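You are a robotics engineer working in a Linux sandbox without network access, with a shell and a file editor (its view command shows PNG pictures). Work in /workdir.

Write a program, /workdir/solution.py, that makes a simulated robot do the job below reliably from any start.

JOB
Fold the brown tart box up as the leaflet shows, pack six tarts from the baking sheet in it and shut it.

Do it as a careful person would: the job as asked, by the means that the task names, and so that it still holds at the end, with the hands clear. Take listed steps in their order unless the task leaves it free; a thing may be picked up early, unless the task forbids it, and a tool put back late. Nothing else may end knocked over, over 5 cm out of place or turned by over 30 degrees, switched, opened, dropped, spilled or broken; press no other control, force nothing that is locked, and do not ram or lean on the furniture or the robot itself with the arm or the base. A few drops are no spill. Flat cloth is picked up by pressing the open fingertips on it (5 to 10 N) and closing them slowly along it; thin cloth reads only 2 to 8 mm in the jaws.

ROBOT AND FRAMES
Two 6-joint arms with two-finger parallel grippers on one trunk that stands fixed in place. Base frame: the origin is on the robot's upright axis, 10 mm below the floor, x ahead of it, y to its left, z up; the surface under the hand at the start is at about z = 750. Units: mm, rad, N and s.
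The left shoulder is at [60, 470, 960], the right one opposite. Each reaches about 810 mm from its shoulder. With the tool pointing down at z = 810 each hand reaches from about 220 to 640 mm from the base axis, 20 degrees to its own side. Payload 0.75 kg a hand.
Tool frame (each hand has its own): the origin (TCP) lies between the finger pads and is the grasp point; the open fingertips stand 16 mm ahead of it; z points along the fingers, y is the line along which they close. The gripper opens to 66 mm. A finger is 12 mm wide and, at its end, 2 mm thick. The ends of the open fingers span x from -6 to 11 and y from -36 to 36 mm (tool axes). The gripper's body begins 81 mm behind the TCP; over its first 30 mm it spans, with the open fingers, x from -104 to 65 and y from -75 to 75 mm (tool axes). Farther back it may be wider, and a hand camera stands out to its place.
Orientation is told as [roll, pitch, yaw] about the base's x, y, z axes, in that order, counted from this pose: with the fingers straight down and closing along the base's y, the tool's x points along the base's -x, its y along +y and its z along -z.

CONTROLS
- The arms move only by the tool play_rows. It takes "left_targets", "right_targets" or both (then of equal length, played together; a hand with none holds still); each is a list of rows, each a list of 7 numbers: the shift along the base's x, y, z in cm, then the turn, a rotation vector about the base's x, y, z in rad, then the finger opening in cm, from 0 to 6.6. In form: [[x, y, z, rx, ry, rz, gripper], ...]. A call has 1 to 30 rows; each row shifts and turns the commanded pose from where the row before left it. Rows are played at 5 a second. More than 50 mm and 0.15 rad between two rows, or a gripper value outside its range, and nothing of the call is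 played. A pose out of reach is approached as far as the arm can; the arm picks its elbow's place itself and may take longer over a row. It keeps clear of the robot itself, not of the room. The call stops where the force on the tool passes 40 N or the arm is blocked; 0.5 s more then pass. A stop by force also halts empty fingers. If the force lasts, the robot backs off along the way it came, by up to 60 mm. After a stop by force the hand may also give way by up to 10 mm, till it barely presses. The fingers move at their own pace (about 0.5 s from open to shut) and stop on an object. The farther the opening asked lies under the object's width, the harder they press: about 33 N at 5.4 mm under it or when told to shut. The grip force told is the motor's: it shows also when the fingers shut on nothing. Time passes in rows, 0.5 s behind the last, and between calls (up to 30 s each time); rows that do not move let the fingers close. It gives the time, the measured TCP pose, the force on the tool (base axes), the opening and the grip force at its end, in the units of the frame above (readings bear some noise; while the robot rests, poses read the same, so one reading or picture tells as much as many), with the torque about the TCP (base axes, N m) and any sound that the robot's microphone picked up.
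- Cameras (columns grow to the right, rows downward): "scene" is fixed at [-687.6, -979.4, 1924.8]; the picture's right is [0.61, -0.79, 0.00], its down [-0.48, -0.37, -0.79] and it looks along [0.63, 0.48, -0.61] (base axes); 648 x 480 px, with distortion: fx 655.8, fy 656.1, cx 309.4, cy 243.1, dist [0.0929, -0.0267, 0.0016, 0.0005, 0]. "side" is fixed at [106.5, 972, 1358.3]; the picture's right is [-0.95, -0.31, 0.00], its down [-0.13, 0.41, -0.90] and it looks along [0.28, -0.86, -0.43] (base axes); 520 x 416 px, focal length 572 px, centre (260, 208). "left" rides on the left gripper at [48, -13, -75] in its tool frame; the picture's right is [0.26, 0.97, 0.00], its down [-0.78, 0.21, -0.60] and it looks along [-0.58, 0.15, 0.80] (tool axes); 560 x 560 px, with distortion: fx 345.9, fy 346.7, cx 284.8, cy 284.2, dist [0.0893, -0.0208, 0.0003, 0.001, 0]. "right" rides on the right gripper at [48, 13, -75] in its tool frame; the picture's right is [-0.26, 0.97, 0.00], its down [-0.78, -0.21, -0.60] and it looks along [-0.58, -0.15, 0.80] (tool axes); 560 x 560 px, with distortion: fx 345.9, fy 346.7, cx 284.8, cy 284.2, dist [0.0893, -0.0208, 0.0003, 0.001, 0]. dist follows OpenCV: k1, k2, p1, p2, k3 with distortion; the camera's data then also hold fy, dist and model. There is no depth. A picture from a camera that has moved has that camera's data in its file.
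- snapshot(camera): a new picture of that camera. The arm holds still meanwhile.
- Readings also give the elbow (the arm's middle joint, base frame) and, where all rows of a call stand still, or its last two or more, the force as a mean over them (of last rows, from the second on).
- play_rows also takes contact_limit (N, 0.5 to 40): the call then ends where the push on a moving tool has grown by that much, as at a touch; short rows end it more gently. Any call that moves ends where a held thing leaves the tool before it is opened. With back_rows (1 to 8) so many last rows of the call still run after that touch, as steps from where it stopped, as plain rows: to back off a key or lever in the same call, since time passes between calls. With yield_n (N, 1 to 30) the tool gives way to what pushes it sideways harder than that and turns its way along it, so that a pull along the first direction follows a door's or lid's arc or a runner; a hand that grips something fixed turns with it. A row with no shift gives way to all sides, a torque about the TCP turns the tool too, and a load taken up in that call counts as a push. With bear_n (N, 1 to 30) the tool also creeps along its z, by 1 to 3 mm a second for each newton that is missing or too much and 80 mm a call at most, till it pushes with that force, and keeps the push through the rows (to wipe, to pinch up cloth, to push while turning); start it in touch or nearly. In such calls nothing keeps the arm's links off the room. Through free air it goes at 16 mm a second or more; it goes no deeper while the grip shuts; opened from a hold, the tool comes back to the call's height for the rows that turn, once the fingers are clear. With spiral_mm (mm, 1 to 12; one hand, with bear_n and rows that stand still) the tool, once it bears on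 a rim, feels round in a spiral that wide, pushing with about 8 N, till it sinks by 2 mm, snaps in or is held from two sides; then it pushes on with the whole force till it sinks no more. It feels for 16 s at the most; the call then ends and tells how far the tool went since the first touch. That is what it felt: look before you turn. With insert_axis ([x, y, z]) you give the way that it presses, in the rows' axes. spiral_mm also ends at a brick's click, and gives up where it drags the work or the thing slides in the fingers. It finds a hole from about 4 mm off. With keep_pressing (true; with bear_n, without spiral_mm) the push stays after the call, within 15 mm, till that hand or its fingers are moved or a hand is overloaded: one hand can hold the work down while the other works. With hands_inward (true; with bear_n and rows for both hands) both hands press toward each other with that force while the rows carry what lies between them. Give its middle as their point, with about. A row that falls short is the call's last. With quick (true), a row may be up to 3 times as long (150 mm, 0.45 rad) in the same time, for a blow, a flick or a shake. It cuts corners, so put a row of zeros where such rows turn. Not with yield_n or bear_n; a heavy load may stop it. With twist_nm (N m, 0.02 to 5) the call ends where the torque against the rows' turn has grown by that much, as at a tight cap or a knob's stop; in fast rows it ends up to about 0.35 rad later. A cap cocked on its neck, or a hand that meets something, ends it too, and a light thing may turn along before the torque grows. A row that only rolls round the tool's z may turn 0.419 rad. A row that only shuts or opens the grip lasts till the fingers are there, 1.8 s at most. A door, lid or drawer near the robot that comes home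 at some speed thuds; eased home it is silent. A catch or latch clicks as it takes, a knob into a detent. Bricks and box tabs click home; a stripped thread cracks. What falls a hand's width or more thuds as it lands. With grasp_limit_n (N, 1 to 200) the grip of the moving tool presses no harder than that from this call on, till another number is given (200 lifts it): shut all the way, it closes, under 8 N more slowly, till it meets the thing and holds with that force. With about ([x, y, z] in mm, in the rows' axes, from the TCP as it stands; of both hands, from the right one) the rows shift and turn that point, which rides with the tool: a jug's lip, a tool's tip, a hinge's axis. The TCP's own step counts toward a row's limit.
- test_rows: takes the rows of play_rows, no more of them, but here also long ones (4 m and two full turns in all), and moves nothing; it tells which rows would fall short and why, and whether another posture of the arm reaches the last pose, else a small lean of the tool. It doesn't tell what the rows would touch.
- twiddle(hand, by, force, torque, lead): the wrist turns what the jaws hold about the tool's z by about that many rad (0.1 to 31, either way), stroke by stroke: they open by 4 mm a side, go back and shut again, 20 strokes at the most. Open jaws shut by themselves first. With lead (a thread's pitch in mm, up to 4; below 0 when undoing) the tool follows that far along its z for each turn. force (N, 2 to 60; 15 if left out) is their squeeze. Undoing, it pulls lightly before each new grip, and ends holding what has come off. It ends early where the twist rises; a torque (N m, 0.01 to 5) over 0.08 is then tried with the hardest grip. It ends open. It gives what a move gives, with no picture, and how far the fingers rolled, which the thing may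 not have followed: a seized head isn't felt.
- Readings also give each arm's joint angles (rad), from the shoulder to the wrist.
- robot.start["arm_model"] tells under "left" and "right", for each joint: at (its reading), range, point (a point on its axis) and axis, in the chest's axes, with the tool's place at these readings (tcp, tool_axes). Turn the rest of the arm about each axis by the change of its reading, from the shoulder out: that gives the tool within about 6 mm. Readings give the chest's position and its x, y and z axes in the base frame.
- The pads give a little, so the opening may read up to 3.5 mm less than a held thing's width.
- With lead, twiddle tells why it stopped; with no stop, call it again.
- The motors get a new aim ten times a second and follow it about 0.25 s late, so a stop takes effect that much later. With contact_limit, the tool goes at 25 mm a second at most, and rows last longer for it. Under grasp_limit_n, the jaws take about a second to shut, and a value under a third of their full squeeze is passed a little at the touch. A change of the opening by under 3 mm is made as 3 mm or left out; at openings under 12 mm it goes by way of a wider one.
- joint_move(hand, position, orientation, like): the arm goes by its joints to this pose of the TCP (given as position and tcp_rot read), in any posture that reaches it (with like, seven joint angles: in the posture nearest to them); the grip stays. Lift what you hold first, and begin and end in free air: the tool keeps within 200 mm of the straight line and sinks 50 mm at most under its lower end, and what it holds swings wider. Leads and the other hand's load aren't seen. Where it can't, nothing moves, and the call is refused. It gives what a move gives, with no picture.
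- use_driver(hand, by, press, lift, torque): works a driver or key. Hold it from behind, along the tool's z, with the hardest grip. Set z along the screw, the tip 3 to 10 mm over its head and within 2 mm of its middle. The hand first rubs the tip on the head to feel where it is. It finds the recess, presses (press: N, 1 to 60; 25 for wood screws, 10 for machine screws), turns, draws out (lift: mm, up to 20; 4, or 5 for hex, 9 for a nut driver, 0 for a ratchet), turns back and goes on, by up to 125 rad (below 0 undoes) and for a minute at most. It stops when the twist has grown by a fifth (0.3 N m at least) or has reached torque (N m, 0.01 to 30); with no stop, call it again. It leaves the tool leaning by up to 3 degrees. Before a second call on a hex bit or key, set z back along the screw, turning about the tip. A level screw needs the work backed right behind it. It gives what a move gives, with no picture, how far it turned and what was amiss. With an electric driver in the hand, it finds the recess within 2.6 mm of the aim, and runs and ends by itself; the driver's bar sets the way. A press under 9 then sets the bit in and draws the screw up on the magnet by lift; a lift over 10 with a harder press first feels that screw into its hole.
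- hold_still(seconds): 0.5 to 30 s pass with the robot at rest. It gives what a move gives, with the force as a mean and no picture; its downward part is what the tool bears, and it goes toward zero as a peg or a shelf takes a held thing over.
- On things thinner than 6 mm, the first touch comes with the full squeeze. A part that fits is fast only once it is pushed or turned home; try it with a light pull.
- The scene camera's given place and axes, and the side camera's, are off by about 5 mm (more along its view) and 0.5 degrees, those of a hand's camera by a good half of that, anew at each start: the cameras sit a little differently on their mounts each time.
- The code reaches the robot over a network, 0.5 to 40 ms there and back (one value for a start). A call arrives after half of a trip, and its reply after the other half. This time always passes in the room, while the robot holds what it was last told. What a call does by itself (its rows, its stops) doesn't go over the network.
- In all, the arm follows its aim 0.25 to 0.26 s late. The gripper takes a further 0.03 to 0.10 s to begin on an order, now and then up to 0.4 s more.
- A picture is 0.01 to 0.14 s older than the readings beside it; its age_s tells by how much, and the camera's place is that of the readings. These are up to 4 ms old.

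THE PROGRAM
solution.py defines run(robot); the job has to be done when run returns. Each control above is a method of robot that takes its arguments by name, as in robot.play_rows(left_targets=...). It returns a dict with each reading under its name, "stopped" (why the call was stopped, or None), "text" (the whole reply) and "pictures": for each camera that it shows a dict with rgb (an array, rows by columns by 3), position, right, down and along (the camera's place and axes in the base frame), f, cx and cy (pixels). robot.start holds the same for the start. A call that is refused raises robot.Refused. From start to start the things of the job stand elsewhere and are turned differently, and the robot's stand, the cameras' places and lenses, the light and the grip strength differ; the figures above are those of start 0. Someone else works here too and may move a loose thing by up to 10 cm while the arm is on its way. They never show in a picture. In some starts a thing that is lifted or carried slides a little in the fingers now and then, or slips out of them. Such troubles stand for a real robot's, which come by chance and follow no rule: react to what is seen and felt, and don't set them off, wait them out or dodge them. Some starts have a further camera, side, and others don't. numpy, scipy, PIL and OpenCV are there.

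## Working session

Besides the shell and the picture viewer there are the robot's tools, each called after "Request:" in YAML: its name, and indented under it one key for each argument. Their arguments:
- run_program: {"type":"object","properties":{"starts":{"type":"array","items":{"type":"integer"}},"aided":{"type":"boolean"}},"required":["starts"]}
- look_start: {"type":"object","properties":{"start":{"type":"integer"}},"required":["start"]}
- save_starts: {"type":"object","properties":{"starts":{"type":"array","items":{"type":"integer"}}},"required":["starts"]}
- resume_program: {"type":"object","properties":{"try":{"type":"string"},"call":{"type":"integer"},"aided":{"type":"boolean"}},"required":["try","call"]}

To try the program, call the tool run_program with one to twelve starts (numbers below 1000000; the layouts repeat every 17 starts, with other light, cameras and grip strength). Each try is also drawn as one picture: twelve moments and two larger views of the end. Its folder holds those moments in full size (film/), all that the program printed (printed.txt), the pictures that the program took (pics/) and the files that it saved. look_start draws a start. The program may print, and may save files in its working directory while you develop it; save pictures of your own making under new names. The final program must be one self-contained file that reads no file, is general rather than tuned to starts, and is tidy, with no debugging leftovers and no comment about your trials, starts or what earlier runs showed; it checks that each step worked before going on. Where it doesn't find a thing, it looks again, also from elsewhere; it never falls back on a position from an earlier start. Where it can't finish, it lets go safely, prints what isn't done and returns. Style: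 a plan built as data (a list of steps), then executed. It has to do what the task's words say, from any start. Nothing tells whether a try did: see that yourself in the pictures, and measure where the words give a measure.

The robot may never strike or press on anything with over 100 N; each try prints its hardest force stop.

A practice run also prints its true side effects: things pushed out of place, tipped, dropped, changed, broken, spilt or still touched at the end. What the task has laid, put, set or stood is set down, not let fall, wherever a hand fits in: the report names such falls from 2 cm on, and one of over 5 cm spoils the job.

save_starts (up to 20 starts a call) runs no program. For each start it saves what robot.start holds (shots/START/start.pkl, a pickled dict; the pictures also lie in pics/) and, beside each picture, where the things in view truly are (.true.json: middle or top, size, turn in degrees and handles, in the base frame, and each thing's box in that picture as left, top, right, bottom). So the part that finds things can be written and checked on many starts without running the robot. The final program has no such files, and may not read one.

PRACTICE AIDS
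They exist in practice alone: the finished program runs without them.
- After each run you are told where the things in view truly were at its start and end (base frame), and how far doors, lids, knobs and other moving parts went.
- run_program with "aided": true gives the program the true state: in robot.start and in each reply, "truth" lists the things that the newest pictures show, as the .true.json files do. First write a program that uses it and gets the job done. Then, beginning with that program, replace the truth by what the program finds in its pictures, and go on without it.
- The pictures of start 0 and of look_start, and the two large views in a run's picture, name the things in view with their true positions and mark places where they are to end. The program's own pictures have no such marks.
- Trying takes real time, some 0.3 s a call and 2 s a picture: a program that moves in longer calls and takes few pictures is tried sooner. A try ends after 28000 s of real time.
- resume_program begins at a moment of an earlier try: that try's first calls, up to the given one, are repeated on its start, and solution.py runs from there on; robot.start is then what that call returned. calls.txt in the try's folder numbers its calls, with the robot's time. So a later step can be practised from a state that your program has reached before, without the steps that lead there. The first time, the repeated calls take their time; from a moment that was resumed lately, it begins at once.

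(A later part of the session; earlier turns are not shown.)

Request:
run_program:
  starts: [19,23,24,29,32,33,43,34,35,27,28,30]
  aided: true

```text
start 19: the program ran to its end; ended at 2701 s after 1656 calls; force stops 3, the hardest at 44 N; side effects: none; picture: runs/082_start19/film.png
truly, at the start (base frame, mm): brown tart box middle [328.0, -305.0, 740.0], turned 156.0 degrees; tart middle [569.0, 31.0, 754.0], turned -89.0 degrees; brown tart box inside top [328.0, -306.0, 741.0], turned 156.0 degrees; tart middle [503.0, -11.0, 754.0], turned -52.0 degrees; tart middle [421.0, 117.0, 754.0], turned 160.0 degrees; tart middle [528.0, 95.0, 754.0], turned -163.0 degrees; tart middle [462.0, 53.0, 754.0], turned -126.0 degrees; tart middle [487.0, 159.0, 754.0], turned 123.0 degrees; baking sheet middle [495.0, 74.0, 744.0], turned -147.0 degrees; brown tart box front wall middle [371.0, -206.0, 740.0], turned to -0.0 degrees (shut 90.0, open 0.0); brown tart box wall top middle [383.0, -180.0, 740.0], turned to -0.0 degrees (shut 90.0, open 0.0); brown tart box inner wall middle [394.0, -154.0, 740.0], turned to -0.0 degrees (shut 90.0, open 0.0); brown tart box right front ear middle [250.0, -153.0, 740.0], turned to -0.0 degrees (shut 90.0, open 0.0); brown tart box right side middle [207.0, -252.0, 740.0], turned to 0.0 degrees (shut 90.0, open 0.0); brown tart box left front ear middle [492.0, -259.0, 740.0], turned to -0.0 degrees (shut 90.0, open 0.0); brown tart box left side middle [449.0, -357.0, 740.0], turned to 0.0 degrees (shut 90.0, open 0.0)
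truly, at the end (base frame, mm): brown tart box middle [321.0, -69.0, 740.0], turned -180.0 degrees; tart middle [380.0, -104.0, 752.0], turned 112.0 degrees; brown tart box inside top [321.0, -70.0, 741.0], turned -180.0 degrees; tart middle [261.0, -105.0, 752.0], turned 154.0 degrees; tart middle [321.0, -104.0, 752.0], turned -144.0 degrees; tart middle [381.0, -48.0, 752.0], turned -130.0 degrees; tart middle [262.0, -46.0, 752.0], turned -123.0 degrees; tart middle [319.0, -44.0, 752.0], turned 170.0 degrees; tart box leaflet middle [648.0, -346.0, 871.0], turned -93.0 degrees; brown tart box left back ear middle [399.0, -147.0, 765.0], turned to 89.5 degrees (shut 90.0, open 0.0); brown tart box back wall middle [321.0, -151.0, 765.0], turned to 87.6 degrees (shut 90.0, open 0.0); brown tart box left lid wing middle [423.0, -73.0, 770.0], turned to 90.0 degrees (shut 90.0, open 0.0); brown tart box left side middle [428.0, -68.0, 765.0], turned to 90.0 degrees (shut 90.0, open 0.0); brown tart box lid middle [321.0, -76.0, 789.0], turned to 93.4 degrees (shut 90.0, open 0.0); brown tart box right lid wing middle [222.0, -73.0, 770.0], turned to 99.5 degrees (shut 90.0, open 0.0); brown tart box left front ear middle [398.0, 10.0, 765.0], turned to 89.6 degrees (shut 90.0, open 0.0)
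truly, parts that move: brown tart box front wall turns from 90 (shut) to 0 (open) degrees: -0 at the start, -0.6 to 90.8 on the way, 89.5 at the end; brown tart box wall top turns from 90 (shut) to 0 (open) degrees: -0 at the start, -2.1 to 79.7 on the way, 79.4 at the end; brown tart box inner wall turns from 90 (shut) to 0 (open) degrees: -0 at the start, -0 to 146.2 on the way, 99.7 at the end; brown tart box right front ear turns from 90 (shut) to 0 (open) degrees: -0 at the start, -24.1 to 144 on the way, 89.6 at the end; brown tart box right side turns from 90 (shut) to 0 (open) degrees: 0 at the start, 0 to 144.9 on the way, 90.2 at the end; brown tart box left front ear turns from 90 (shut) to 0 (open) degrees: -0 at the start, -8.2 to 133 on the way, 89.6 at the end; brown tart box left side turns from 90 (shut) to 0 (open) degrees: 0 at the start, 0 to 138.6 on the way, 90 at the end; brown tart box back wall turns from 90 (shut) to 0 (open) degrees: -0 at the start, -0.2 to 90.6 on the way, 87.6 at the end

start 23: the program ran to its end; ended at 3049 s after 1906 calls; force stops 1, the hardest at 40 N; side effects: none; picture: runs/082_start23/film.png
truly, at the start (base frame, mm): brown tart box middle [261.0, -219.0, 747.0], turned -179.0 degrees; tart middle [373.0, 194.0, 760.0], turned -57.0 degrees; brown tart box inside top [261.0, -221.0, 749.0], turned -179.0 degrees; tart middle [422.0, 251.0, 760.0], turned 17.0 degrees; tart middle [391.0, 80.0, 760.0], turned -94.0 degrees; tart middle [488.0, 194.0, 760.0], turned 54.0 degrees; tart middle [324.0, 137.0, 760.0], turned -131.0 degrees; tart middle [440.0, 137.0, 760.0], turned -20.0 degrees; brown tart box left front ear middle [392.0, -110.0, 747.0], turned to -0.0 degrees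 (shut 90.0, open 0.0); brown tart box front wall middle [260.0, -112.0, 747.0], turned to -0.0 degrees (shut 90.0, open 0.0); brown tart box wall top middle [259.0, -83.0, 747.0], turned to -0.0 degrees (shut 90.0, open 0.0); brown tart box inner wall middle [259.0, -55.0, 747.0], turned to -0.0 degrees (shut 90.0, open 0.0); brown tart box left side middle [393.0, -217.0, 747.0], turned to 0.0 degrees (shut 90.0, open 0.0); baking sheet middle [406.0, 166.0, 751.0], turned -41.0 degrees; brown tart box left back ear middle [395.0, -324.0, 747.0], turned to 0.0 degrees (shut 90.0, open 0.0); brown tart box back wall middle [263.0, -327.0, 747.0], turned to -0.0 degrees (shut 90.0, open 0.0)
truly, at the end (base frame, mm): brown tart box middle [328.0, -72.0, 747.0], turned -175.0 degrees; tart middle [391.0, -104.0, 759.0], turned -36.0 degrees; brown tart box inside top [328.0, -74.0, 749.0], turned -175.0 degrees; tart middle [271.0, -113.0, 759.0], turned -42.0 degrees; tart middle [333.0, -107.0, 759.0], turned -131.0 degrees; tart middle [381.0, -39.0, 759.0], turned 10.0 degrees; tart middle [266.0, -51.0, 759.0], turned 53.0 degrees; tart middle [324.0, -45.0, 759.0], turned -174.0 degrees; tart box leaflet middle [644.0, -244.0, 879.0], turned -86.0 degrees; brown tart box left back ear middle [413.0, -144.0, 773.0], turned to 89.5 degrees (shut 90.0, open 0.0); brown tart box back wall middle [335.0, -155.0, 773.0], turned to 87.7 degrees (shut 90.0, open 0.0); brown tart box left lid wing middle [430.0, -68.0, 776.0], turned to 91.1 degrees (shut 90.0, open 0.0); baking sheet middle [406.0, 166.0, 751.0], turned -41.0 degrees; brown tart box left side middle [434.0, -63.0, 773.0], turned to 89.8 degrees (shut 90.0, open 0.0); brown tart box lid middle [329.0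, -79.0, 796.0], turned to 94.0 degrees (shut 90.0, open 0.0); brown tart box right lid wing middle [230.0, -86.0, 777.0], turned to 98.9 degrees (shut 90.0, open 0.0)
truly, parts that move: brown tart box left front ear turns from 90 (shut) to 0 (open) degrees: -0 at the start, -17.1 to 134.9 on the way, 89.6 at the end; brown tart box front wall turns from 90 (shut) to 0 (open) degrees: -0 at the start, -0.2 to 90.6 on the way, 89.5 at the end; brown tart box wall top turns from 90 (shut) to 0 (open) degrees: -0 at the start, -0.9 to 80.3 on the way, 79.6 at the end; brown tart box inner wall turns from 90 (shut) to 0 (open) degrees: -0 at the start, -0 to 145.2 on the way, 99.4 at the end; brown tart box left side turns from 90 (shut) to 0 (open) degrees: 0 at the start, 0 to 142.4 on the way, 89.8 at the end; brown tart box left back ear turns from 90 (shut) to 0 (open) degrees: 0 at the start, -17.1 to 164 on the way, 89.5 at the end; brown tart box back wall turns from 90 (shut) to 0 (open) degrees: -0 at the start, -0.3 to 90.1 on the way, 87.7 at the end; brown tart box lid turns from 90 (shut) to 0 (open) degrees: 0 at the start, -1 to 94 on the way, 94 at the end

start 24: the program ran to its end; ended at 2585 s after 1559 calls; force stops 0; side effects: none; picture: runs/082_start24/film.png
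truly, at the start (base frame, mm): brown tart box middle [359.0, -227.0, 742.0], turned -173.0 degrees; tart middle [471.0, 154.0, 755.0], turned -17.0 degrees; brown tart box inside top [359.0, -229.0, 743.0], turned -173.0 degrees; tart middle [420.0, 87.0, 755.0], turned -91.0 degrees; tart middle [453.0, 274.0, 755.0], turned 20.0 degrees; tart middle [402.0, 207.0, 755.0], turned -54.0 degrees; tart middle [350.0, 140.0, 755.0], turned -128.0 degrees; tart middle [523.0, 220.0, 755.0], turned 57.0 degrees; brown tart box wall top middle [343.0, -92.0, 742.0], turned to -0.0 degrees (shut 90.0, open 0.0); brown tart box inner wall middle [340.0, -64.0, 742.0], turned to -0.0 degrees (shut 90.0, open 0.0); brown tart box front wall middle [347.0, -121.0, 742.0], turned to -0.0 degrees (shut 90.0, open 0.0); baking sheet middle [436.0, 180.0, 745.0], turned -38.0 degrees; brown tart box right front ear middle [216.0, -136.0, 742.0], turned to -0.0 degrees (shut 90.0, open 0.0); brown tart box left front ear middle [478.0, -105.0, 742.0], turned to -0.0 degrees (shut 90.0, open 0.0); brown tart box right side middle [228.0, -243.0, 742.0], turned to 0.0 degrees (shut 90.0, open 0.0); brown tart box left side middle [491.0, -212.0, 742.0], turned to 0.0 degrees (shut 90.0, open 0.0)
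truly, at the end (base frame, mm): brown tart box middle [327.0, -58.0, 742.0], turned 175.0 degrees; tart middle [383.0, -99.0, 754.0], turned -30.0 degrees; brown tart box inside top [327.0, -60.0, 743.0], turned 175.0 degrees; tart middle [269.0, -89.0, 754.0], turned -97.0 degrees; tart middle [328.0, -92.0, 754.0], turned -138.0 degrees; tart middle [390.0, -34.0, 754.0], turned 10.0 degrees; tart middle [271.0, -25.0, 754.0], turned 55.0 degrees; tart middle [331.0, -33.0, 754.0], turned -94.0 degrees; tart box leaflet middle [662.0, -321.0, 873.0], turned -86.0 degrees; brown tart box left back ear middle [398.0, -143.0, 767.0], turned to 89.5 degrees (shut 90.0, open 0.0); brown tart box back wall middle [320.0, -141.0, 767.0], turned to 87.7 degrees (shut 90.0, open 0.0); brown tart box left lid wing middle [428.0, -71.0, 769.0], turned to 90.6 degrees (shut 90.0, open 0.0); brown tart box left side middle [433.0, -67.0, 767.0], turned to 90.7 degrees (shut 90.0, open 0.0); brown tart box lid middle [326.0, -65.0, 789.0], turned to 94.8 degrees (shut 90.0, open 0.0); brown tart box right back ear middle [243.0, -130.0, 767.0], turned to 89.5 degrees (shut 90.0, open 0.0); baking sheet middle [436.0, 180.0, 745.0], turned -38.0 degrees
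truly, parts that move: brown tart box wall top turns from 90 (shut) to 0 (open) degrees: -0 at the start, -0.3 to 82.4 on the way, 81.9 at the end; brown tart box inner wall turns from 90 (shut) to 0 (open) degrees: -0 at the start, -0 to 145.1 on the way, 97.2 at the end; brown tart box front wall turns from 90 (shut) to 0 (open) degrees: -0 at the start, -0.1 to 90.6 on the way, 89.5 at the end; brown tart box right front ear turns from 90 (shut) to 0 (open) degrees: -0 at the start, -65.5 to 133 on the way, 89.6 at the end; brown tart box left front ear turns from 90 (shut) to 0 (open) degrees: -0 at the start, -52.4 to 137.4 on the way, 89.6 at the end; brown tart box right side turns from 90 (shut) to 0 (open) degrees: 0 at the start, 0 to 156.9 on the way, 90.9 at the end; brown tart box left side turns from 90 (shut) to 0 (open) degrees: 0 at the start, 0 to 153.1 on the way, 90.7 at the end; brown tart box right back ear turns from 90 (shut) to 0 (open) degrees: 0 at the start, -65.5 to 163.5 on the way, 89.5 at the end

start 29: the program ran to its end; ended at 2330 s after 1484 calls; force stops 0; side effects: none; picture: runs/082_start29/film.png
truly, at the start (base frame, mm): brown tart box middle [403.0, -92.0, 746.0], turned 166.0 degrees; tart middle [402.0, 291.0, 759.0], turned -9.0 degrees; brown tart box inside top [402.0, -94.0, 748.0], turned 166.0 degrees; tart middle [411.0, 215.0, 759.0], turned -83.0 degrees; tart middle [486.0, 301.0, 759.0], turned 28.0 degrees; tart middle [477.0, 377.0, 759.0], turned 102.0 degrees; tart middle [495.0, 225.0, 759.0], turned -46.0 degrees; tart middle [393.0, 367.0, 759.0], turned 65.0 degrees; baking sheet middle [444.0, 296.0, 750.0], turned 7.0 degrees; brown tart box right front ear middle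 [301.0, 44.0, 746.0], turned to -0.0 degrees (shut 90.0, open 0.0); brown tart box right side middle [275.0, -60.0, 746.0], turned to 0.0 degrees (shut 90.0, open 0.0); brown tart box front wall middle [429.0, 12.0, 746.0], turned to -0.0 degrees (shut 90.0, open 0.0); brown tart box wall top middle [436.0, 40.0, 746.0], turned to -0.0 degrees (shut 90.0, open 0.0); brown tart box inner wall middle [442.0, 68.0, 746.0], turned to -0.0 degrees (shut 90.0, open 0.0); brown tart box right back ear middle [249.0, -164.0, 746.0], turned to 0.0 degrees (shut 90.0, open 0.0); brown tart box back wall middle [377.0, -196.0, 746.0], turned to -0.0 degrees (shut 90.0, open 0.0)
truly, at the end (base frame, mm): brown tart box middle [460.0, -72.0, 746.0], turned -180.0 degrees; tart middle [402.0, 291.0, 759.0], turned -9.0 degrees; brown tart box inside top [460.0, -74.0, 748.0], turned -180.0 degrees; tart middle [411.0, 215.0, 759.0], turned -83.0 degrees; tart middle [486.0, 301.0, 759.0], turned 28.0 degrees; tart middle [477.0, 377.0, 759.0], turned 102.0 degrees; tart middle [495.0, 225.0, 759.0], turned -46.0 degrees; tart middle [393.0, 367.0, 759.0], turned 65.0 degrees; brown tart box left lid wing middle [562.0, -285.0, 766.0], turned to 93.3 degrees (shut 90.0, open 0.0); brown tart box lid middle [461.0, -282.0, 746.0], turned to -0.0 degrees (shut 90.0, open 0.0); brown tart box lid flap middle [461.0, -379.0, 746.0], turned to 0.1 degrees (shut 90.0, open 0.0); brown tart box left back ear middle [539.0, -155.0, 772.0], turned to 81.4 degrees (shut 90.0, open 0.0); brown tart box back wall middle [461.0, -180.0, 746.0], turned to 0.0 degrees (shut 90.0, open 0.0); brown tart box right back ear middle [382.0, -155.0, 772.0], turned to 82.0 degrees (shut 90.0, open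 0.0); brown tart box right lid wing middle [339.0, -285.0, 746.0], turned to 0.1 degrees (shut 90.0, open 0.0); baking sheet middle [444.0, 296.0, 750.0], turned 7.0 degrees
truly, parts that move: brown tart box right front ear turns from 90 (shut) to 0 (open) degrees: -0 at the start, -38.1 to 151.2 on the way, 89.6 at the end; brown tart box right side turns from 90 (shut) to 0 (open) degrees: 0 at the start, 0 to 149.2 on the way, 89.4 at the end; brown tart box front wall turns from 90 (shut) to 0 (open) degrees: -0 at the start, -0.1 to 90.7 on the way, 89.5 at the end; brown tart box wall top turns from 90 (shut) to 0 (open) degrees: -0 at the start, -0.8 to 80.9 on the way, 80.6 at the end; brown tart box inner wall turns from 90 (shut) to 0 (open) degrees: -0 at the start, -0 to 145 on the way, 98.4 at the end; brown tart box right back ear turns from 90 (shut) to 0 (open) degrees: 0 at the start, -38 to 145 on the way, 82 at the end; brown tart box back wall turns from 90 (shut) to 0 (open) degrees: -0 at the start, -0.1 to 0.2 on the way, 0 at the end; brown tart box right lid wing turns from 90 (shut) to 0 (open) degrees: 0 at the start, -0.1 to 14.5 on the way, 0.1 at the end

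start 32: the program ran to its end; ended at 2877 s after 1825 calls; force stops 0; side effects: none; picture: runs/082_start32/film.png
truly, at the start (base frame, mm): brown tart box middle [346.0, -71.0, 735.0], turned 162.0 degrees; tart middle [367.0, 355.0, 749.0], turned 88.0 degrees; brown tart box inside top [346.0, -73.0, 737.0], turned 162.0 degrees; tart middle [274.0, 240.0, 749.0], turned -124.0 degrees; tart middle [426.0, 307.0, 749.0], turned 51.0 degrees; tart middle [333.0, 192.0, 749.0], turned -161.0 degrees; tart middle [320.0, 298.0, 749.0], turned 162.0 degrees; tart middle [380.0, 250.0, 749.0], turned 125.0 degrees; brown tart box right front ear middle [254.0, 72.0, 735.0], turned to -0.0 degrees (shut 90.0, open 0.0); brown tart box right side middle [220.0, -30.0, 735.0], turned to 0.0 degrees (shut 90.0, open 0.0); brown tart box front wall middle [379.0, 31.0, 735.0], turned to -0.0 degrees (shut 90.0, open 0.0); brown tart box wall top middle [388.0, 59.0, 735.0], turned to -0.0 degrees (shut 90.0, open 0.0); brown tart box inner wall middle [397.0, 86.0, 735.0], turned to -0.0 degrees (shut 90.0, open 0.0); brown tart box right back ear middle [188.0, -132.0, 735.0], turned to 0.0 degrees (shut 90.0, open 0.0); brown tart box back wall middle [313.0, -173.0, 735.0], turned to -0.0 degrees (shut 90.0, open 0.0); brown tart box left front ear middle [505.0, -9.0, 735.0], turned to -0.0 degrees (shut 90.0, open 0.0)
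truly, at the end (base frame, mm): brown tart box middle [353.0, -35.0, 735.0], turned -180.0 degrees; tart middle [416.0, -69.0, 748.0], turned -166.0 degrees; brown tart box inside top [353.0, -36.0, 737.0], turned -180.0 degrees; tart middle [292.0, -69.0, 748.0], turned 158.0 degrees; tart middle [353.0, -68.0, 748.0], turned 110.0 degrees; tart middle [413.0, -8.0, 748.0], turned 147.0 degrees; tart middle [294.0, -7.0, 748.0], turned 53.0 degrees; tart middle [352.0, -6.0, 748.0], turned -160.0 degrees; baking sheet middle [350.0, 274.0, 739.0], turned 141.0 degrees; brown tart box left back ear middle [432.0, -112.0, 761.0], turned to 89.7 degrees (shut 90.0, open 0.0); brown tart box back wall middle [354.0, -117.0, 761.0], turned to 87.6 degrees (shut 90.0, open 0.0); brown tart box left lid wing middle [455.0, -38.0, 764.0], turned to 90.7 degrees (shut 90.0, open 0.0); tart box leaflet middle [691.0, -65.0, 867.0], turned -66.0 degrees; brown tart box left side middle [460.0, -34.0, 761.0], turned to 89.6 degrees (shut 90.0, open 0.0); brown tart box right back ear middle [276.0, -114.0, 761.0], turned to 89.5 degrees (shut 90.0, open 0.0); brown tart box lid middle [353.0, -42.0, 784.0], turned to 94.2 degrees (shut 90.0, open 0.0)
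truly, parts that move: brown tart box right front ear turns from 90 (shut) to 0 (open) degrees: -0 at the start, -61.9 to 132 on the way, 89.6 at the end; brown tart box right side turns from 90 (shut) to 0 (open) degrees: 0 at the start, 0 to 155.8 on the way, 90.6 at the end; brown tart box front wall turns from 90 (shut) to 0 (open) degrees: -0 at the start, -0.2 to 90.6 on the way, 89.5 at the end; brown tart box wall top turns from 90 (shut) to 0 (open) degrees: -0 at the start, -1.7 to 80.4 on the way, 79.7 at the end; brown tart box inner wall turns from 90 (shut) to 0 (open) degrees: -0 at the start, -0 to 147.2 on the way, 99.4 at the end; brown tart box right back ear turns from 90 (shut) to 0 (open) degrees: 0 at the start, -61.8 to 162.5 on the way, 89.5 at the end; brown tart box back wall turns from 90 (shut) to 0 (open) degrees: -0 at the start, -0.3 to 90.6 on the way, 87.6 at the end; brown tart box left front ear turns from 90 (shut) to 0 (open) degrees: -0 at the start, -49.8 to 131.2 on the way, 89.6 at the end

start 33: the program ran to its end; ended at 2750 s after 1672 calls; force stops 1, the hardest at 40 N; side effects: none; picture: runs/082_start33/film.png
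truly, at the start (base frame, mm): brown tart box middle [419.0, -265.0, 742.0], turned -170.0 degrees; tart middle [476.0, 145.0, 756.0], turned -79.0 degrees; brown tart box inside top [420.0, -267.0, 744.0], turned -170.0 degrees; tart middle [440.0, 40.0, 756.0], turned -116.0 degrees; tart middle [405.0, 109.0, 756.0], turned -153.0 degrees; tart middle [511.0, 77.0, 756.0], turned -42.0 degrees; tart middle [582.0, 113.0, 756.0], turned 32.0 degrees; tart middle [547.0, 181.0, 756.0], turned -5.0 degrees; brown tart box front wall middle [402.0, -160.0, 742.0], turned to -0.0 degrees (shut 90.0, open 0.0); brown tart box wall top middle [397.0, -131.0, 742.0], turned to -0.0 degrees (shut 90.0, open 0.0); brown tart box right front ear middle [271.0, -181.0, 742.0], turned to -0.0 degrees (shut 90.0, open 0.0); brown tart box inner wall middle [392.0, -103.0, 742.0], turned to -0.0 degrees (shut 90.0, open 0.0); brown tart box right side middle [289.0, -287.0, 742.0], turned to 0.0 degrees (shut 90.0, open 0.0); brown tart box left front ear middle [532.0, -137.0, 742.0], turned to -0.0 degrees (shut 90.0, open 0.0); brown tart box back wall middle [437.0, -371.0, 742.0], turned to -0.0 degrees (shut 90.0, open 0.0); brown tart box left side middle [550.0, -243.0, 742.0], turned to 0.0 degrees (shut 90.0, open 0.0)
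truly, at the end (base frame, mm): brown tart box middle [363.0, -121.0, 742.0], turned -180.0 degrees; tart middle [426.0, -157.0, 755.0], turned -156.0 degrees; brown tart box inside top [363.0, -122.0, 744.0], turned -180.0 degrees; tart middle [302.0, -158.0, 755.0], turned -103.0 degrees; tart middle [367.0, -156.0, 755.0], turned -60.0 degrees; tart middle [423.0, -96.0, 755.0], turned 11.0 degrees; tart middle [304.0, -94.0, 755.0], turned -81.0 degrees; tart middle [363.0, -92.0, 755.0], turned -153.0 degrees; brown tart box left back ear middle [441.0, -199.0, 768.0], turned to 89.5 degrees (shut 90.0, open 0.0); brown tart box back wall middle [363.0, -203.0, 768.0], turned to 87.7 degrees (shut 90.0, open 0.0); tart box leaflet middle [787.0, -276.0, 874.0], turned -75.0 degrees; brown tart box left lid wing middle [465.0, -125.0, 770.0], turned to 89.9 degrees (shut 90.0, open 0.0); brown tart box left side middle [470.0, -120.0, 768.0], turned to 89.7 degrees (shut 90.0, open 0.0); brown tart box right back ear middle [285.0, -199.0, 768.0], turned to 89.5 degrees (shut 90.0, open 0.0); brown tart box lid middle [363.0, -128.0, 790.0], turned to 94.8 degrees (shut 90.0, open 0.0); baking sheet middle [490.0, 122.0, 746.0], turned -68.0 degrees
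truly, parts that move: brown tart box front wall turns from 90 (shut) to 0 (open) degrees: -0 at the start, -0.3 to 90.6 on the way, 89.6 at the end; brown tart box wall top turns from 90 (shut) to 0 (open) degrees: -0 at the start, -1.8 to 80 on the way, 78.9 at the end; brown tart box right front ear turns from 90 (shut) to 0 (open) degrees: -0 at the start, -19.8 to 133.5 on the way, 89.6 at the end; brown tart box inner wall turns from 90 (shut) to 0 (open) degrees: -0 at the start, -0 to 145.7 on the way, 100.1 at the end; brown tart box right side turns from 90 (shut) to 0 (open) degrees: 0 at the start, 0 to 143.5 on the way, 89.9 at the end; brown tart box left front ear turns from 90 (shut) to 0 (open) degrees: -0 at the start, -33.5 to 138.9 on the way, 89.6 at the end; brown tart box back wall turns from 90 (shut) to 0 (open) degrees: -0 at the start, -0.1 to 90.6 on the way, 87.7 at the end; brown tart box left side turns from 90 (shut) to 0 (open) degrees: 0 at the start, 0 to 148.1 on the way, 89.7 at the end

start 43: the program ran to its end; ended at 2915 s after 1774 calls; force stops 0; side effects: none; picture: runs/082_start43/film.png
truly, at the start (base frame, mm): brown tart box middle [338.0, -264.0, 744.0], turned -152.0 degrees; tart middle [428.0, 162.0, 757.0], turned -171.0 degrees; brown tart box inside top [339.0, -266.0, 746.0], turned -152.0 degrees; tart middle [325.0, 196.0, 757.0], turned 152.0 degrees; tart middle [397.0, 229.0, 757.0], turned 115.0 degrees; tart middle [356.0, 129.0, 757.0], turned -134.0 degrees; tart middle [459.0, 95.0, 757.0], turned -97.0 degrees; tart middle [386.0, 62.0, 757.0], turned -60.0 degrees; brown tart box left front ear middle [405.0, -108.0, 744.0], turned to -0.0 degrees (shut 90.0,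 open 0.0); brown tart box left side middle [455.0, -203.0, 744.0], turned to 0.0 degrees (shut 90.0, open 0.0); brown tart box front wall middle [289.0, -169.0, 744.0], turned to -0.0 degrees (shut 90.0, open 0.0); brown tart box wall top middle [275.0, -144.0, 744.0], turned to -0.0 degrees (shut 90.0, open 0.0); brown tart box inner wall middle [262.0, -118.0, 744.0], turned to -0.0 degrees (shut 90.0, open 0.0); brown tart box left back ear middle [505.0, -297.0, 744.0], turned to 0.0 degrees (shut 90.0, open 0.0); brown tart box back wall middle [388.0, -359.0, 744.0], turned to -0.0 degrees (shut 90.0, open 0.0); brown tart box right front ear middle [172.0, -230.0, 744.0], turned to -0.0 degrees (shut 90.0, open 0.0)
truly, at the end (base frame, mm): brown tart box middle [336.0, -103.0, 744.0], turned 178.0 degrees; tart middle [398.0, -145.0, 756.0], turned -158.0 degrees; brown tart box inside top [336.0, -105.0, 746.0], turned 178.0 degrees; tart middle [274.0, -140.0, 756.0], turned 115.0 degrees; tart middle [335.0, -136.0, 756.0], turned 149.0 degrees; tart middle [397.0, -82.0, 756.0], turned 138.0 degrees; tart middle [277.0, -76.0, 756.0], turned -92.0 degrees; tart middle [336.0, -74.0, 756.0], turned -54.0 degrees; brown tart box left back ear middle [411.0, -184.0, 770.0], turned to 89.5 degrees (shut 90.0, open 0.0); brown tart box back wall middle [333.0, -186.0, 770.0], turned to 87.7 degrees (shut 90.0, open 0.0); tart box leaflet middle [738.0, -244.0, 875.0], turned -84.0 degrees; brown tart box left lid wing middle [438.0, -111.0, 772.0], turned to 88.0 degrees (shut 90.0, open 0.0); brown tart box left side middle [442.0, -106.0, 770.0], turned to 90.1 degrees (shut 90.0, open 0.0); brown tart box lid middle [336.0, -110.0, 792.0], turned to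 94.6 degrees (shut 90.0, open 0.0); brown tart box right back ear middle [256.0, -179.0, 769.0], turned to 89.5 degrees (shut 90.0, open 0.0); baking sheet middle [392.0, 148.0, 748.0], turned -156.0 degrees
truly, parts that move: brown tart box left front ear turns from 90 (shut) to 0 (open) degrees: -0 at the start, -27.9 to 133.6 on the way, 89.6 at the end; brown tart box left side turns from 90 (shut) to 0 (open) degrees: 0 at the start, 0 to 146.6 on the way, 90.1 at the end; brown tart box front wall turns from 90 (shut) to 0 (open) degrees: -0 at the start, -0.1 to 90.6 on the way, 89.5 at the end; brown tart box wall top turns from 90 (shut) to 0 (open) degrees: -0 at the start, -0.4 to 79.7 on the way, 79.4 at the end; brown tart box inner wall turns from 90 (shut) to 0 (open) degrees: -0 at the start, -0 to 145.4 on the way, 99.7 at the end; brown tart box left back ear turns from 90 (shut) to 0 (open) degrees: 0 at the start, -27.9 to 164.1 on the way, 89.5 at the end; brown tart box back wall turns from 90 (shut) to 0 (open) degrees: -0 at the start, -0.3 to 90.5 on the way, 87.7 at the end; brown tart box right front ear turns from 90 (shut) to 0 (open) degrees: -0 at the start, -57 to 149.2 on the way, 89.6 at the end

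start 34: the program ran to its end; ended at 2565 s after 1518 calls; force stops 2, the hardest at 40 N; side effects: none; picture: runs/082_start34/film.png
truly, at the start (base frame, mm): brown tart box middle [293.0, -237.0, 751.0], turned 176.0 degrees; tart middle [535.0, 5.0, 764.0], turned -140.0 degrees; brown tart box inside top [293.0, -238.0, 753.0], turned 176.0 degrees; tart middle [558.0, 76.0, 764.0], turned 146.0 degrees; tart middle [460.0, 29.0, 764.0], turned -103.0 degrees; tart middle [506.0, 173.0, 764.0], turned 109.0 degrees; tart middle [483.0, 101.0, 764.0], turned -177.0 degrees; tart middle [581.0, 148.0, 764.0], turned 72.0 degrees; brown tart box left side middle [425.0, -246.0, 751.0], turned to 0.0 degrees (shut 90.0, open 0.0); brown tart box front wall middle [301.0, -130.0, 751.0], turned to -0.0 degrees (shut 90.0, open 0.0); brown tart box left front ear middle [433.0, -139.0, 751.0], turned to -0.0 degrees (shut 90.0, open 0.0); brown tart box wall top middle [303.0, -101.0, 751.0], turned to -0.0 degrees (shut 90.0, open 0.0); brown tart box back wall middle [285.0, -344.0, 751.0], turned to -0.0 degrees (shut 90.0, open 0.0); brown tart box inner wall middle [305.0, -72.0, 751.0], turned to -0.0 degrees (shut 90.0, open 0.0); brown tart box left back ear middle [417.0, -353.0, 751.0], turned to 0.0 degrees (shut 90.0, open 0.0); brown tart box right side middle [161.0, -227.0, 751.0], turned to -0.0 degrees (shut 90.0, open 0.0)
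truly, at the end (base frame, mm): brown tart box middle [317.0, -117.0, 751.0], turned 179.0 degrees; tart middle [377.0, -157.0, 763.0], turned 102.0 degrees; brown tart box inside top [317.0, -118.0, 753.0], turned 179.0 degrees; tart middle [255.0, -154.0, 763.0], turned -160.0 degrees; tart middle [321.0, -151.0, 763.0], turned -156.0 degrees; tart middle [379.0, -91.0, 763.0], turned 54.0 degrees; tart middle [257.0, -89.0, 763.0], turned 68.0 degrees; tart middle [319.0, -97.0, 763.0], turned -147.0 degrees; brown tart box left back ear middle [393.0, -197.0, 777.0], turned to 89.5 degrees (shut 90.0, open 0.0); tart box leaflet middle [722.0, -306.0, 883.0], turned -101.0 degrees; brown tart box back wall middle [315.0, -199.0, 777.0], turned to 87.6 degrees (shut 90.0, open 0.0); brown tart box left lid wing middle [419.0, -123.0, 781.0], turned to 89.2 degrees (shut 90.0, open 0.0); brown tart box left side middle [424.0, -119.0, 777.0], turned to 89.5 degrees (shut 90.0, open 0.0); brown tart box lid middle [317.0, -124.0, 800.0], turned to 93.8 degrees (shut 90.0, open 0.0); brown tart box left front ear middle [396.0, -40.0, 777.0], turned to 89.6 degrees (shut 90.0, open 0.0); brown tart box right side middle [211.0, -114.0, 777.0], turned to 91.0 degrees (shut 90.0, open 0.0)
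truly, parts that move: brown tart box left side turns from 90 (shut) to 0 (open) degrees: 0 at the start, 0 to 143.7 on the way, 89.5 at the end; brown tart box front wall turns from 90 (shut) to 0 (open) degrees: -0 at the start, -0.1 to 90.7 on the way, 89.5 at the end; brown tart box left front ear turns from 90 (shut) to 0 (open) degrees: -0 at the start, -20.8 to 132.5 on the way, 89.6 at the end; brown tart box wall top turns from 90 (shut) to 0 (open) degrees: -0 at the start, -0.4 to 82.9 on the way, 81.6 at the end; brown tart box back wall turns from 90 (shut) to 0 (open) degrees: -0 at the start, -1.5 to 90.4 on the way, 87.6 at the end; brown tart box inner wall turns from 90 (shut) to 0 (open) degrees: -0 at the start, -0 to 148.8 on the way, 97.5 at the end; brown tart box left back ear turns from 90 (shut) to 0 (open) degrees: 0 at the start, -20.7 to 162 on the way, 89.5 at the end; brown tart box right side turns from 90 (shut) to 0 (open) degrees: -0 at the start, -0 to 154.3 on the way, 91 at the end

start 35: the program ran to its end; ended at 2497 s after 1553 calls; force stops 2, the hardest at 40 N; side effects: none; picture: runs/082_start35/film.png
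truly, at the start (base frame, mm): brown tart box middle [304.0, -206.0, 732.0], turned 179.0 degrees; tart middle [448.0, 218.0, 745.0], turned 49.0 degrees; brown tart box inside top [304.0, -208.0, 734.0], turned 179.0 degrees; tart middle [373.0, 202.0, 745.0], turned 123.0 degrees; tart middle [314.0, 110.0, 745.0], turned 160.0 degrees; tart middle [464.0, 142.0, 745.0], turned 12.0 degrees; tart middle [298.0, 187.0, 745.0], turned -163.0 degrees; tart middle [389.0, 126.0, 745.0], turned 86.0 degrees; baking sheet middle [381.0, 164.0, 736.0], turned 102.0 degrees; brown tart box front wall middle [306.0, -99.0, 732.0], turned to -0.0 degrees (shut 90.0, open 0.0); brown tart box wall top middle [307.0, -70.0, 732.0], turned to -0.0 degrees (shut 90.0, open 0.0); brown tart box inner wall middle [308.0, -42.0, 732.0], turned to -0.0 degrees (shut 90.0, open 0.0); brown tart box left front ear middle [438.0, -102.0, 732.0], turned to -0.0 degrees (shut 90.0, open 0.0); brown tart box left side middle [437.0, -209.0, 732.0], turned to 0.0 degrees (shut 90.0, open 0.0); brown tart box right front ear middle [175.0, -96.0, 732.0], turned to -0.0 degrees (shut 90.0, open 0.0); brown tart box right side middle [172.0, -204.0, 732.0], turned to 0.0 degrees (shut 90.0, open 0.0)
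truly, at the end (base frame, mm): brown tart box middle [374.0, -36.0, 732.0], turned -175.0 degrees; tart middle [439.0, -68.0, 744.0], turned 140.0 degrees; brown tart box inside top [374.0, -38.0, 734.0], turned -175.0 degrees; tart middle [319.0, -80.0, 744.0], turned 52.0 degrees; tart middle [380.0, -73.0, 744.0], turned 175.0 degrees; tart middle [431.0, -5.0, 744.0], turned 49.0 degrees; tart middle [315.0, -16.0, 744.0], turned 95.0 degrees; tart middle [375.0, -11.0, 744.0], turned 22.0 degrees; tart box leaflet middle [672.0, -212.0, 863.0], turned -86.0 degrees; brown tart box left back ear middle [459.0, -108.0, 758.0], turned to 89.6 degrees (shut 90.0, open 0.0); brown tart box back wall middle [381.0, -119.0, 758.0], turned to 87.6 degrees (shut 90.0, open 0.0); baking sheet middle [381.0, 164.0, 736.0], turned 102.0 degrees; brown tart box left lid wing middle [476.0, -32.0, 763.0], turned to 90.4 degrees (shut 90.0, open 0.0); brown tart box left side middle [481.0, -27.0, 758.0], turned to 89.3 degrees (shut 90.0, open 0.0); brown tart box lid middle [375.0, -44.0, 783.0], turned to 93.0 degrees (shut 90.0, open 0.0); brown tart box wall top middle [367.0, 42.0, 784.0], turned to 79.0 degrees (shut 90.0, open 0.0)
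truly, parts that move: brown tart box front wall turns from 90 (shut) to 0 (open) degrees: -0 at the start, -0.1 to 90.6 on the way, 89.6 at the end; brown tart box wall top turns from 90 (shut) to 0 (open) degrees: -0 at the start, -0.5 to 80.4 on the way, 79 at the end; brown tart box inner wall turns from 90 (shut) to 0 (open) degrees: -0 at the start, -0 to 145.5 on the way, 100.1 at the end; brown tart box left front ear turns from 90 (shut) to 0 (open) degrees: -0 at the start, -10.9 to 140 on the way, 89.6 at the end; brown tart box left side turns from 90 (shut) to 0 (open) degrees: 0 at the start, 0 to 139.9 on the way, 89.3 at the end; brown tart box right front ear turns from 90 (shut) to 0 (open) degrees: -0 at the start, -59.1 to 148.2 on the way, 89.6 at the end; brown tart box right side turns from 90 (shut) to 0 (open) degrees: 0 at the start, 0 to 154.8 on the way, 90.7 at the end; brown tart box back wall turns from 90 (shut) to 0 (open) degrees: -0 at the start, -0.5 to 89.7 on the way, 87.6 at the end

start 27: the program ran to its end; ended at 2665 s after 1599 calls; force stops 3, the hardest at 41 N; side effects: none; picture: runs/082_start27/film.png
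truly, at the start (base frame, mm): brown tart box middle [362.0, -92.0, 747.0], turned -152.0 degrees; tart middle [402.0, 257.0, 760.0], turned -14.0 degrees; brown tart box inside top [363.0, -94.0, 748.0], turned -152.0 degrees; tart middle [283.0, 237.0, 760.0], turned -125.0 degrees; tart middle [450.0, 326.0, 760.0], turned 60.0 degrees; tart middle [331.0, 306.0, 760.0], turned -51.0 degrees; tart middle [378.0, 375.0, 760.0], turned 23.0 degrees; tart middle [354.0, 188.0, 760.0], turned -88.0 degrees; brown tart box front wall middle [313.0, 3.0, 747.0], turned to -0.0 degrees (shut 90.0, open 0.0); brown tart box wall top middle [299.0, 29.0, 747.0], turned to -0.0 degrees (shut 90.0, open 0.0); brown tart box inner wall middle [286.0, 54.0, 747.0], turned to -0.0 degrees (shut 90.0, open 0.0); brown tart box left front ear middle [430.0, 64.0, 747.0], turned to -0.0 degrees (shut 90.0, open 0.0); brown tart box left side middle [480.0, -31.0, 747.0], turned to 0.0 degrees (shut 90.0, open 0.0); baking sheet middle [366.0, 281.0, 750.0], turned -35.0 degrees; brown tart box right front ear middle [196.0, -58.0, 747.0], turned to -0.0 degrees (shut 90.0, open 0.0); brown tart box right side middle [245.0, -153.0, 747.0], turned to 0.0 degrees (shut 90.0, open 0.0)
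truly, at the end (base frame, mm): brown tart box middle [358.0, -31.0, 747.0], turned 179.0 degrees; tart middle [417.0, -69.0, 759.0], turned -30.0 degrees; brown tart box inside top [358.0, -33.0, 748.0], turned 179.0 degrees; tart middle [299.0, -63.0, 759.0], turned -55.0 degrees; tart middle [360.0, -68.0, 759.0], turned -4.0 degrees; tart middle [418.0, -8.0, 759.0], turned -125.0 degrees; tart middle [299.0, -6.0, 759.0], turned 60.0 degrees; tart middle [357.0, -5.0, 759.0], turned -79.0 degrees; baking sheet middle [366.0, 281.0, 750.0], turned -35.0 degrees; brown tart box left back ear middle [435.0, -110.0, 772.0], turned to 89.8 degrees (shut 90.0, open 0.0); tart box leaflet middle [722.0, -177.0, 878.0], turned -94.0 degrees; brown tart box back wall middle [357.0, -114.0, 772.0], turned to 87.7 degrees (shut 90.0, open 0.0); brown tart box left lid wing middle [460.0, -37.0, 775.0], turned to 90.2 degrees (shut 90.0, open 0.0); brown tart box left side middle [465.0, -33.0, 772.0], turned to 89.7 degrees (shut 90.0, open 0.0); brown tart box right back ear middle [279.0, -109.0, 772.0], turned to 89.5 degrees (shut 90.0, open 0.0); brown tart box lid middle [358.0, -38.0, 794.0], turned to 94.8 degrees (shut 90.0, open 0.0)
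truly, parts that move: brown tart box front wall turns from 90 (shut) to 0 (open) degrees: -0 at the start, -0.1 to 90.6 on the way, 89.5 at the end; brown tart box wall top turns from 90 (shut) to 0 (open) degrees: -0 at the start, -0.4 to 81.9 on the way, 80.4 at the end; brown tart box inner wall turns from 90 (shut) to 0 (open) degrees: -0 at the start, -0 to 147.9 on the way, 98.7 at the end; brown tart box left front ear turns from 90 (shut) to 0 (open) degrees: -0 at the start, -28.3 to 133.3 on the way, 89.6 at the end; brown tart box left side turns from 90 (shut) to 0 (open) degrees: 0 at the start, 0 to 147 on the way, 89.7 at the end; brown tart box right front ear turns from 90 (shut) to 0 (open) degrees: -0 at the start, -28.9 to 148.7 on the way, 89.6 at the end; brown tart box right side turns from 90 (shut) to 0 (open) degrees: 0 at the start, 0 to 147.1 on the way, 89.8 at the end; brown tart box back wall turns from 90 (shut) to 0 (open) degrees: -0 at the start, -0.4 to 90.6 on the way, 87.7 at the end

start 28: the program ran to its end; ended at 2339 s after 1533 calls; force stops 0; side effects: none; picture: runs/082_start28/film.png
truly, at the start (base frame, mm): brown tart box middle [341.0, -203.0, 746.0], turned 167.0 degrees; tart middle [506.0, 239.0, 759.0], turned 75.0 degrees; brown tart box inside top [341.0, -205.0, 748.0], turned 167.0 degrees; tart middle [477.0, 158.0, 759.0], turned 1.0 degrees; tart middle [406.0, 184.0, 759.0], turned -36.0 degrees; tart middle [435.0, 265.0, 759.0], turned 38.0 degrees; tart middle [449.0, 78.0, 759.0], turned -73.0 degrees; tart middle [377.0, 103.0, 759.0], turned -110.0 degrees; brown tart box front wall middle [366.0, -99.0, 746.0], turned to -0.0 degrees (shut 90.0, open 0.0); brown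 tart box wall top middle [372.0, -70.0, 746.0], turned to -0.0 degrees (shut 90.0, open 0.0); brown tart box inner wall middle [379.0, -43.0, 746.0], turned to -0.0 degrees (shut 90.0, open 0.0); brown tart box right front ear middle [237.0, -68.0, 746.0], turned to -0.0 degrees (shut 90.0, open 0.0); brown tart box right side middle [213.0, -173.0, 746.0], turned to 0.0 degrees (shut 90.0, open 0.0); brown tart box left front ear middle [494.0, -128.0, 746.0], turned to -0.0 degrees (shut 90.0, open 0.0); baking sheet middle [442.0, 171.0, 750.0], turned -20.0 degrees; brown tart box left side middle [470.0, -233.0, 746.0], turned to 0.0 degrees (shut 90.0, open 0.0)
truly, at the end (base frame, mm): brown tart box middle [498.0, -88.0, 746.0], turned 173.0 degrees; tart middle [506.0, 239.0, 759.0], turned 75.0 degrees; brown tart box inside top [497.0, -90.0, 748.0], turned 173.0 degrees; tart middle [477.0, 158.0, 759.0], turned 1.0 degrees; tart middle [406.0, 184.0, 759.0], turned -36.0 degrees; tart middle [435.0, 265.0, 759.0], turned 38.0 degrees; tart middle [449.0, 78.0, 759.0], turned -73.0 degrees; tart middle [377.0, 103.0, 759.0], turned -110.0 degrees; brown tart box lid middle [473.0, -296.0, 746.0], turned to 0.0 degrees (shut 90.0, open 0.0); brown tart box lid flap middle [462.0, -393.0, 746.0], turned to 0.1 degrees (shut 90.0, open 0.0); brown tart box right lid wing middle [352.0, -285.0, 746.0], turned to 0.1 degrees (shut 90.0, open 0.0); brown tart box left lid wing middle [572.0, -311.0, 766.0], turned to 95.9 degrees (shut 90.0, open 0.0); brown tart box right back ear middle [410.0, -161.0, 772.0], turned to 81.7 degrees (shut 90.0, open 0.0); brown tart box back wall middle [485.0, -195.0, 746.0], turned to -0.0 degrees (shut 90.0, open 0.0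); tart box leaflet middle [683.0, -337.0, 877.0], turned -96.0 degrees; brown tart box left back ear middle [566.0, -179.0, 772.0], turned to 82.6 degrees (shut 90.0, open 0.0)
truly, parts that move: brown tart box front wall turns from 90 (shut) to 0 (open) degrees: -0 at the start, -1.3 to 90.6 on the way, 89.5 at the end; brown tart box wall top turns from 90 (shut) to 0 (open) degrees: -0 at the start, -3.1 to 80.3 on the way, 80 at the end; brown tart box inner wall turns from 90 (shut) to 0 (open) degrees: -0 at the start, -0 to 142.8 on the way, 99.1 at the end; brown tart box right front ear turns from 90 (shut) to 0 (open) degrees: -0 at the start, -27.9 to 150.1 on the way, 89.6 at the end; brown tart box right side turns from 90 (shut) to 0 (open) degrees: 0 at the start, 0 to 146.9 on the way, 89.8 at the end; brown tart box left front ear turns from 90 (shut) to 0 (open) degrees: -0 at the start, -23.4 to 137.7 on the way, 89.6 at the end; brown tart box left side turns from 90 (shut) to 0 (open) degrees: 0 at the start, 0 to 144.6 on the way, 89.8 at the end; brown tart box back wall turns from 90 (shut) to 0 (open) degrees: -0 at the start, -0.1 to 0.4 on the way, -0 at the end

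start 30: the program ran to its end; ended at 3041 s after 1801 calls; force stops 1, the hardest at 42 N; side effects: none; picture: runs/082_start30/film.png
truly, at the start (base frame, mm): brown tart box middle [447.0, -168.0, 733.0], turned 175.0 degrees; tart middle [484.0, 215.0, 745.0], turned 15.0 degrees; brown tart box inside top [447.0, -169.0, 734.0], turned 175.0 degrees; tart middle [492.0, 292.0, 745.0], turned 89.0 degrees; tart middle [477.0, 138.0, 745.0], turned -59.0 degrees; tart middle [406.0, 300.0, 745.0], turned 52.0 degrees; tart middle [391.0, 146.0, 745.0], turned -96.0 degrees; tart middle [399.0, 223.0, 745.0], turned -22.0 degrees; baking sheet middle [441.0, 219.0, 736.0], turned -6.0 degrees; brown tart box right front ear middle [326.0, -48.0, 733.0], turned to -0.0 degrees (shut 90.0, open 0.0); brown tart box right side middle [316.0, -155.0, 733.0], turned to 0.0 degrees (shut 90.0, open 0.0); brown tart box front wall middle [457.0, -61.0, 733.0], turned to -0.0 degrees (shut 90.0, open 0.0); brown tart box wall top middle [460.0, -32.0, 733.0], turned to -0.0 degrees (shut 90.0, open 0.0); brown tart box inner wall middle [463.0, -4.0, 733.0], turned to -0.0 degrees (shut 90.0, open 0.0); brown tart box right back ear middle [306.0, -261.0, 733.0], turned to 0.0 degrees (shut 90.0, open 0.0); brown tart box back wall middle [437.0, -274.0, 733.0], turned to -0.0 degrees (shut 90.0, open 0.0)
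truly, at the end (base frame, mm): brown tart box middle [357.0, -41.0, 733.0], turned -180.0 degrees; tart middle [419.0, -78.0, 745.0], turned 90.0 degrees; brown tart box inside top [357.0, -43.0, 734.0], turned -180.0 degrees; tart middle [296.0, -75.0, 745.0], turned -101.0 degrees; tart middle [361.0, -74.0, 745.0], turned 25.0 degrees; tart middle [417.0, -14.0, 745.0], turned 54.0 degrees; tart middle [296.0, -12.0, 745.0], turned -58.0 degrees; tart middle [356.0, -16.0, 745.0], turned -95.0 degrees; brown tart box left back ear middle [436.0, -119.0, 759.0], turned to 89.5 degrees (shut 90.0, open 0.0); brown tart box back wall middle [358.0, -124.0, 759.0], turned to 87.6 degrees (shut 90.0, open 0.0); baking sheet middle [441.0, 219.0, 736.0], turned -6.0 degrees; brown tart box left lid wing middle [460.0, -45.0, 763.0], turned to 89.3 degrees (shut 90.0, open 0.0); brown tart box left side middle [464.0, -41.0, 759.0], turned to 89.8 degrees (shut 90.0, open 0.0); brown tart box right back ear middle [280.0, -121.0, 758.0], turned to 89.5 degrees (shut 90.0, open 0.0); brown tart box lid middle [357.0, -49.0, 783.0], turned to 93.1 degrees (shut 90.0, open 0.0); tart box leaflet middle [796.0, -169.0, 864.0], turned -69.0 degrees
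truly, parts that move: brown tart box right front ear turns from 90 (shut) to 0 (open) degrees: -0 at the start, -27 to 152 on the way, 89.6 at the end; brown tart box right side turns from 90 (shut) to 0 (open) degrees: 0 at the start, 0 to 146 on the way, 90 at the end; brown tart box front wall turns from 90 (shut) to 0 (open) degrees: -0 at the start, -1.3 to 90.6 on the way, 89.5 at the end; brown tart box wall top turns from 90 (shut) to 0 (open) degrees: -0 at the start, -3.1 to 81.1 on the way, 79.4 at the end; brown tart box inner wall turns from 90 (shut) to 0 (open) degrees: -0 at the start, -0 to 148.3 on the way, 99.6 at the end; brown tart box right back ear turns from 90 (shut) to 0 (open) degrees: 0 at the start, -27 to 159.3 on the way, 89.5 at the end; brown tart box back wall turns from 90 (shut) to 0 (open) degrees: -0 at the start, -1 to 90.4 on the way, 87.6 at the end; brown tart box right lid wing turns from 90 (shut) to 0 (open) degrees: 0 at the start, 0 to 159.5 on the way, 91.7 at the end
```

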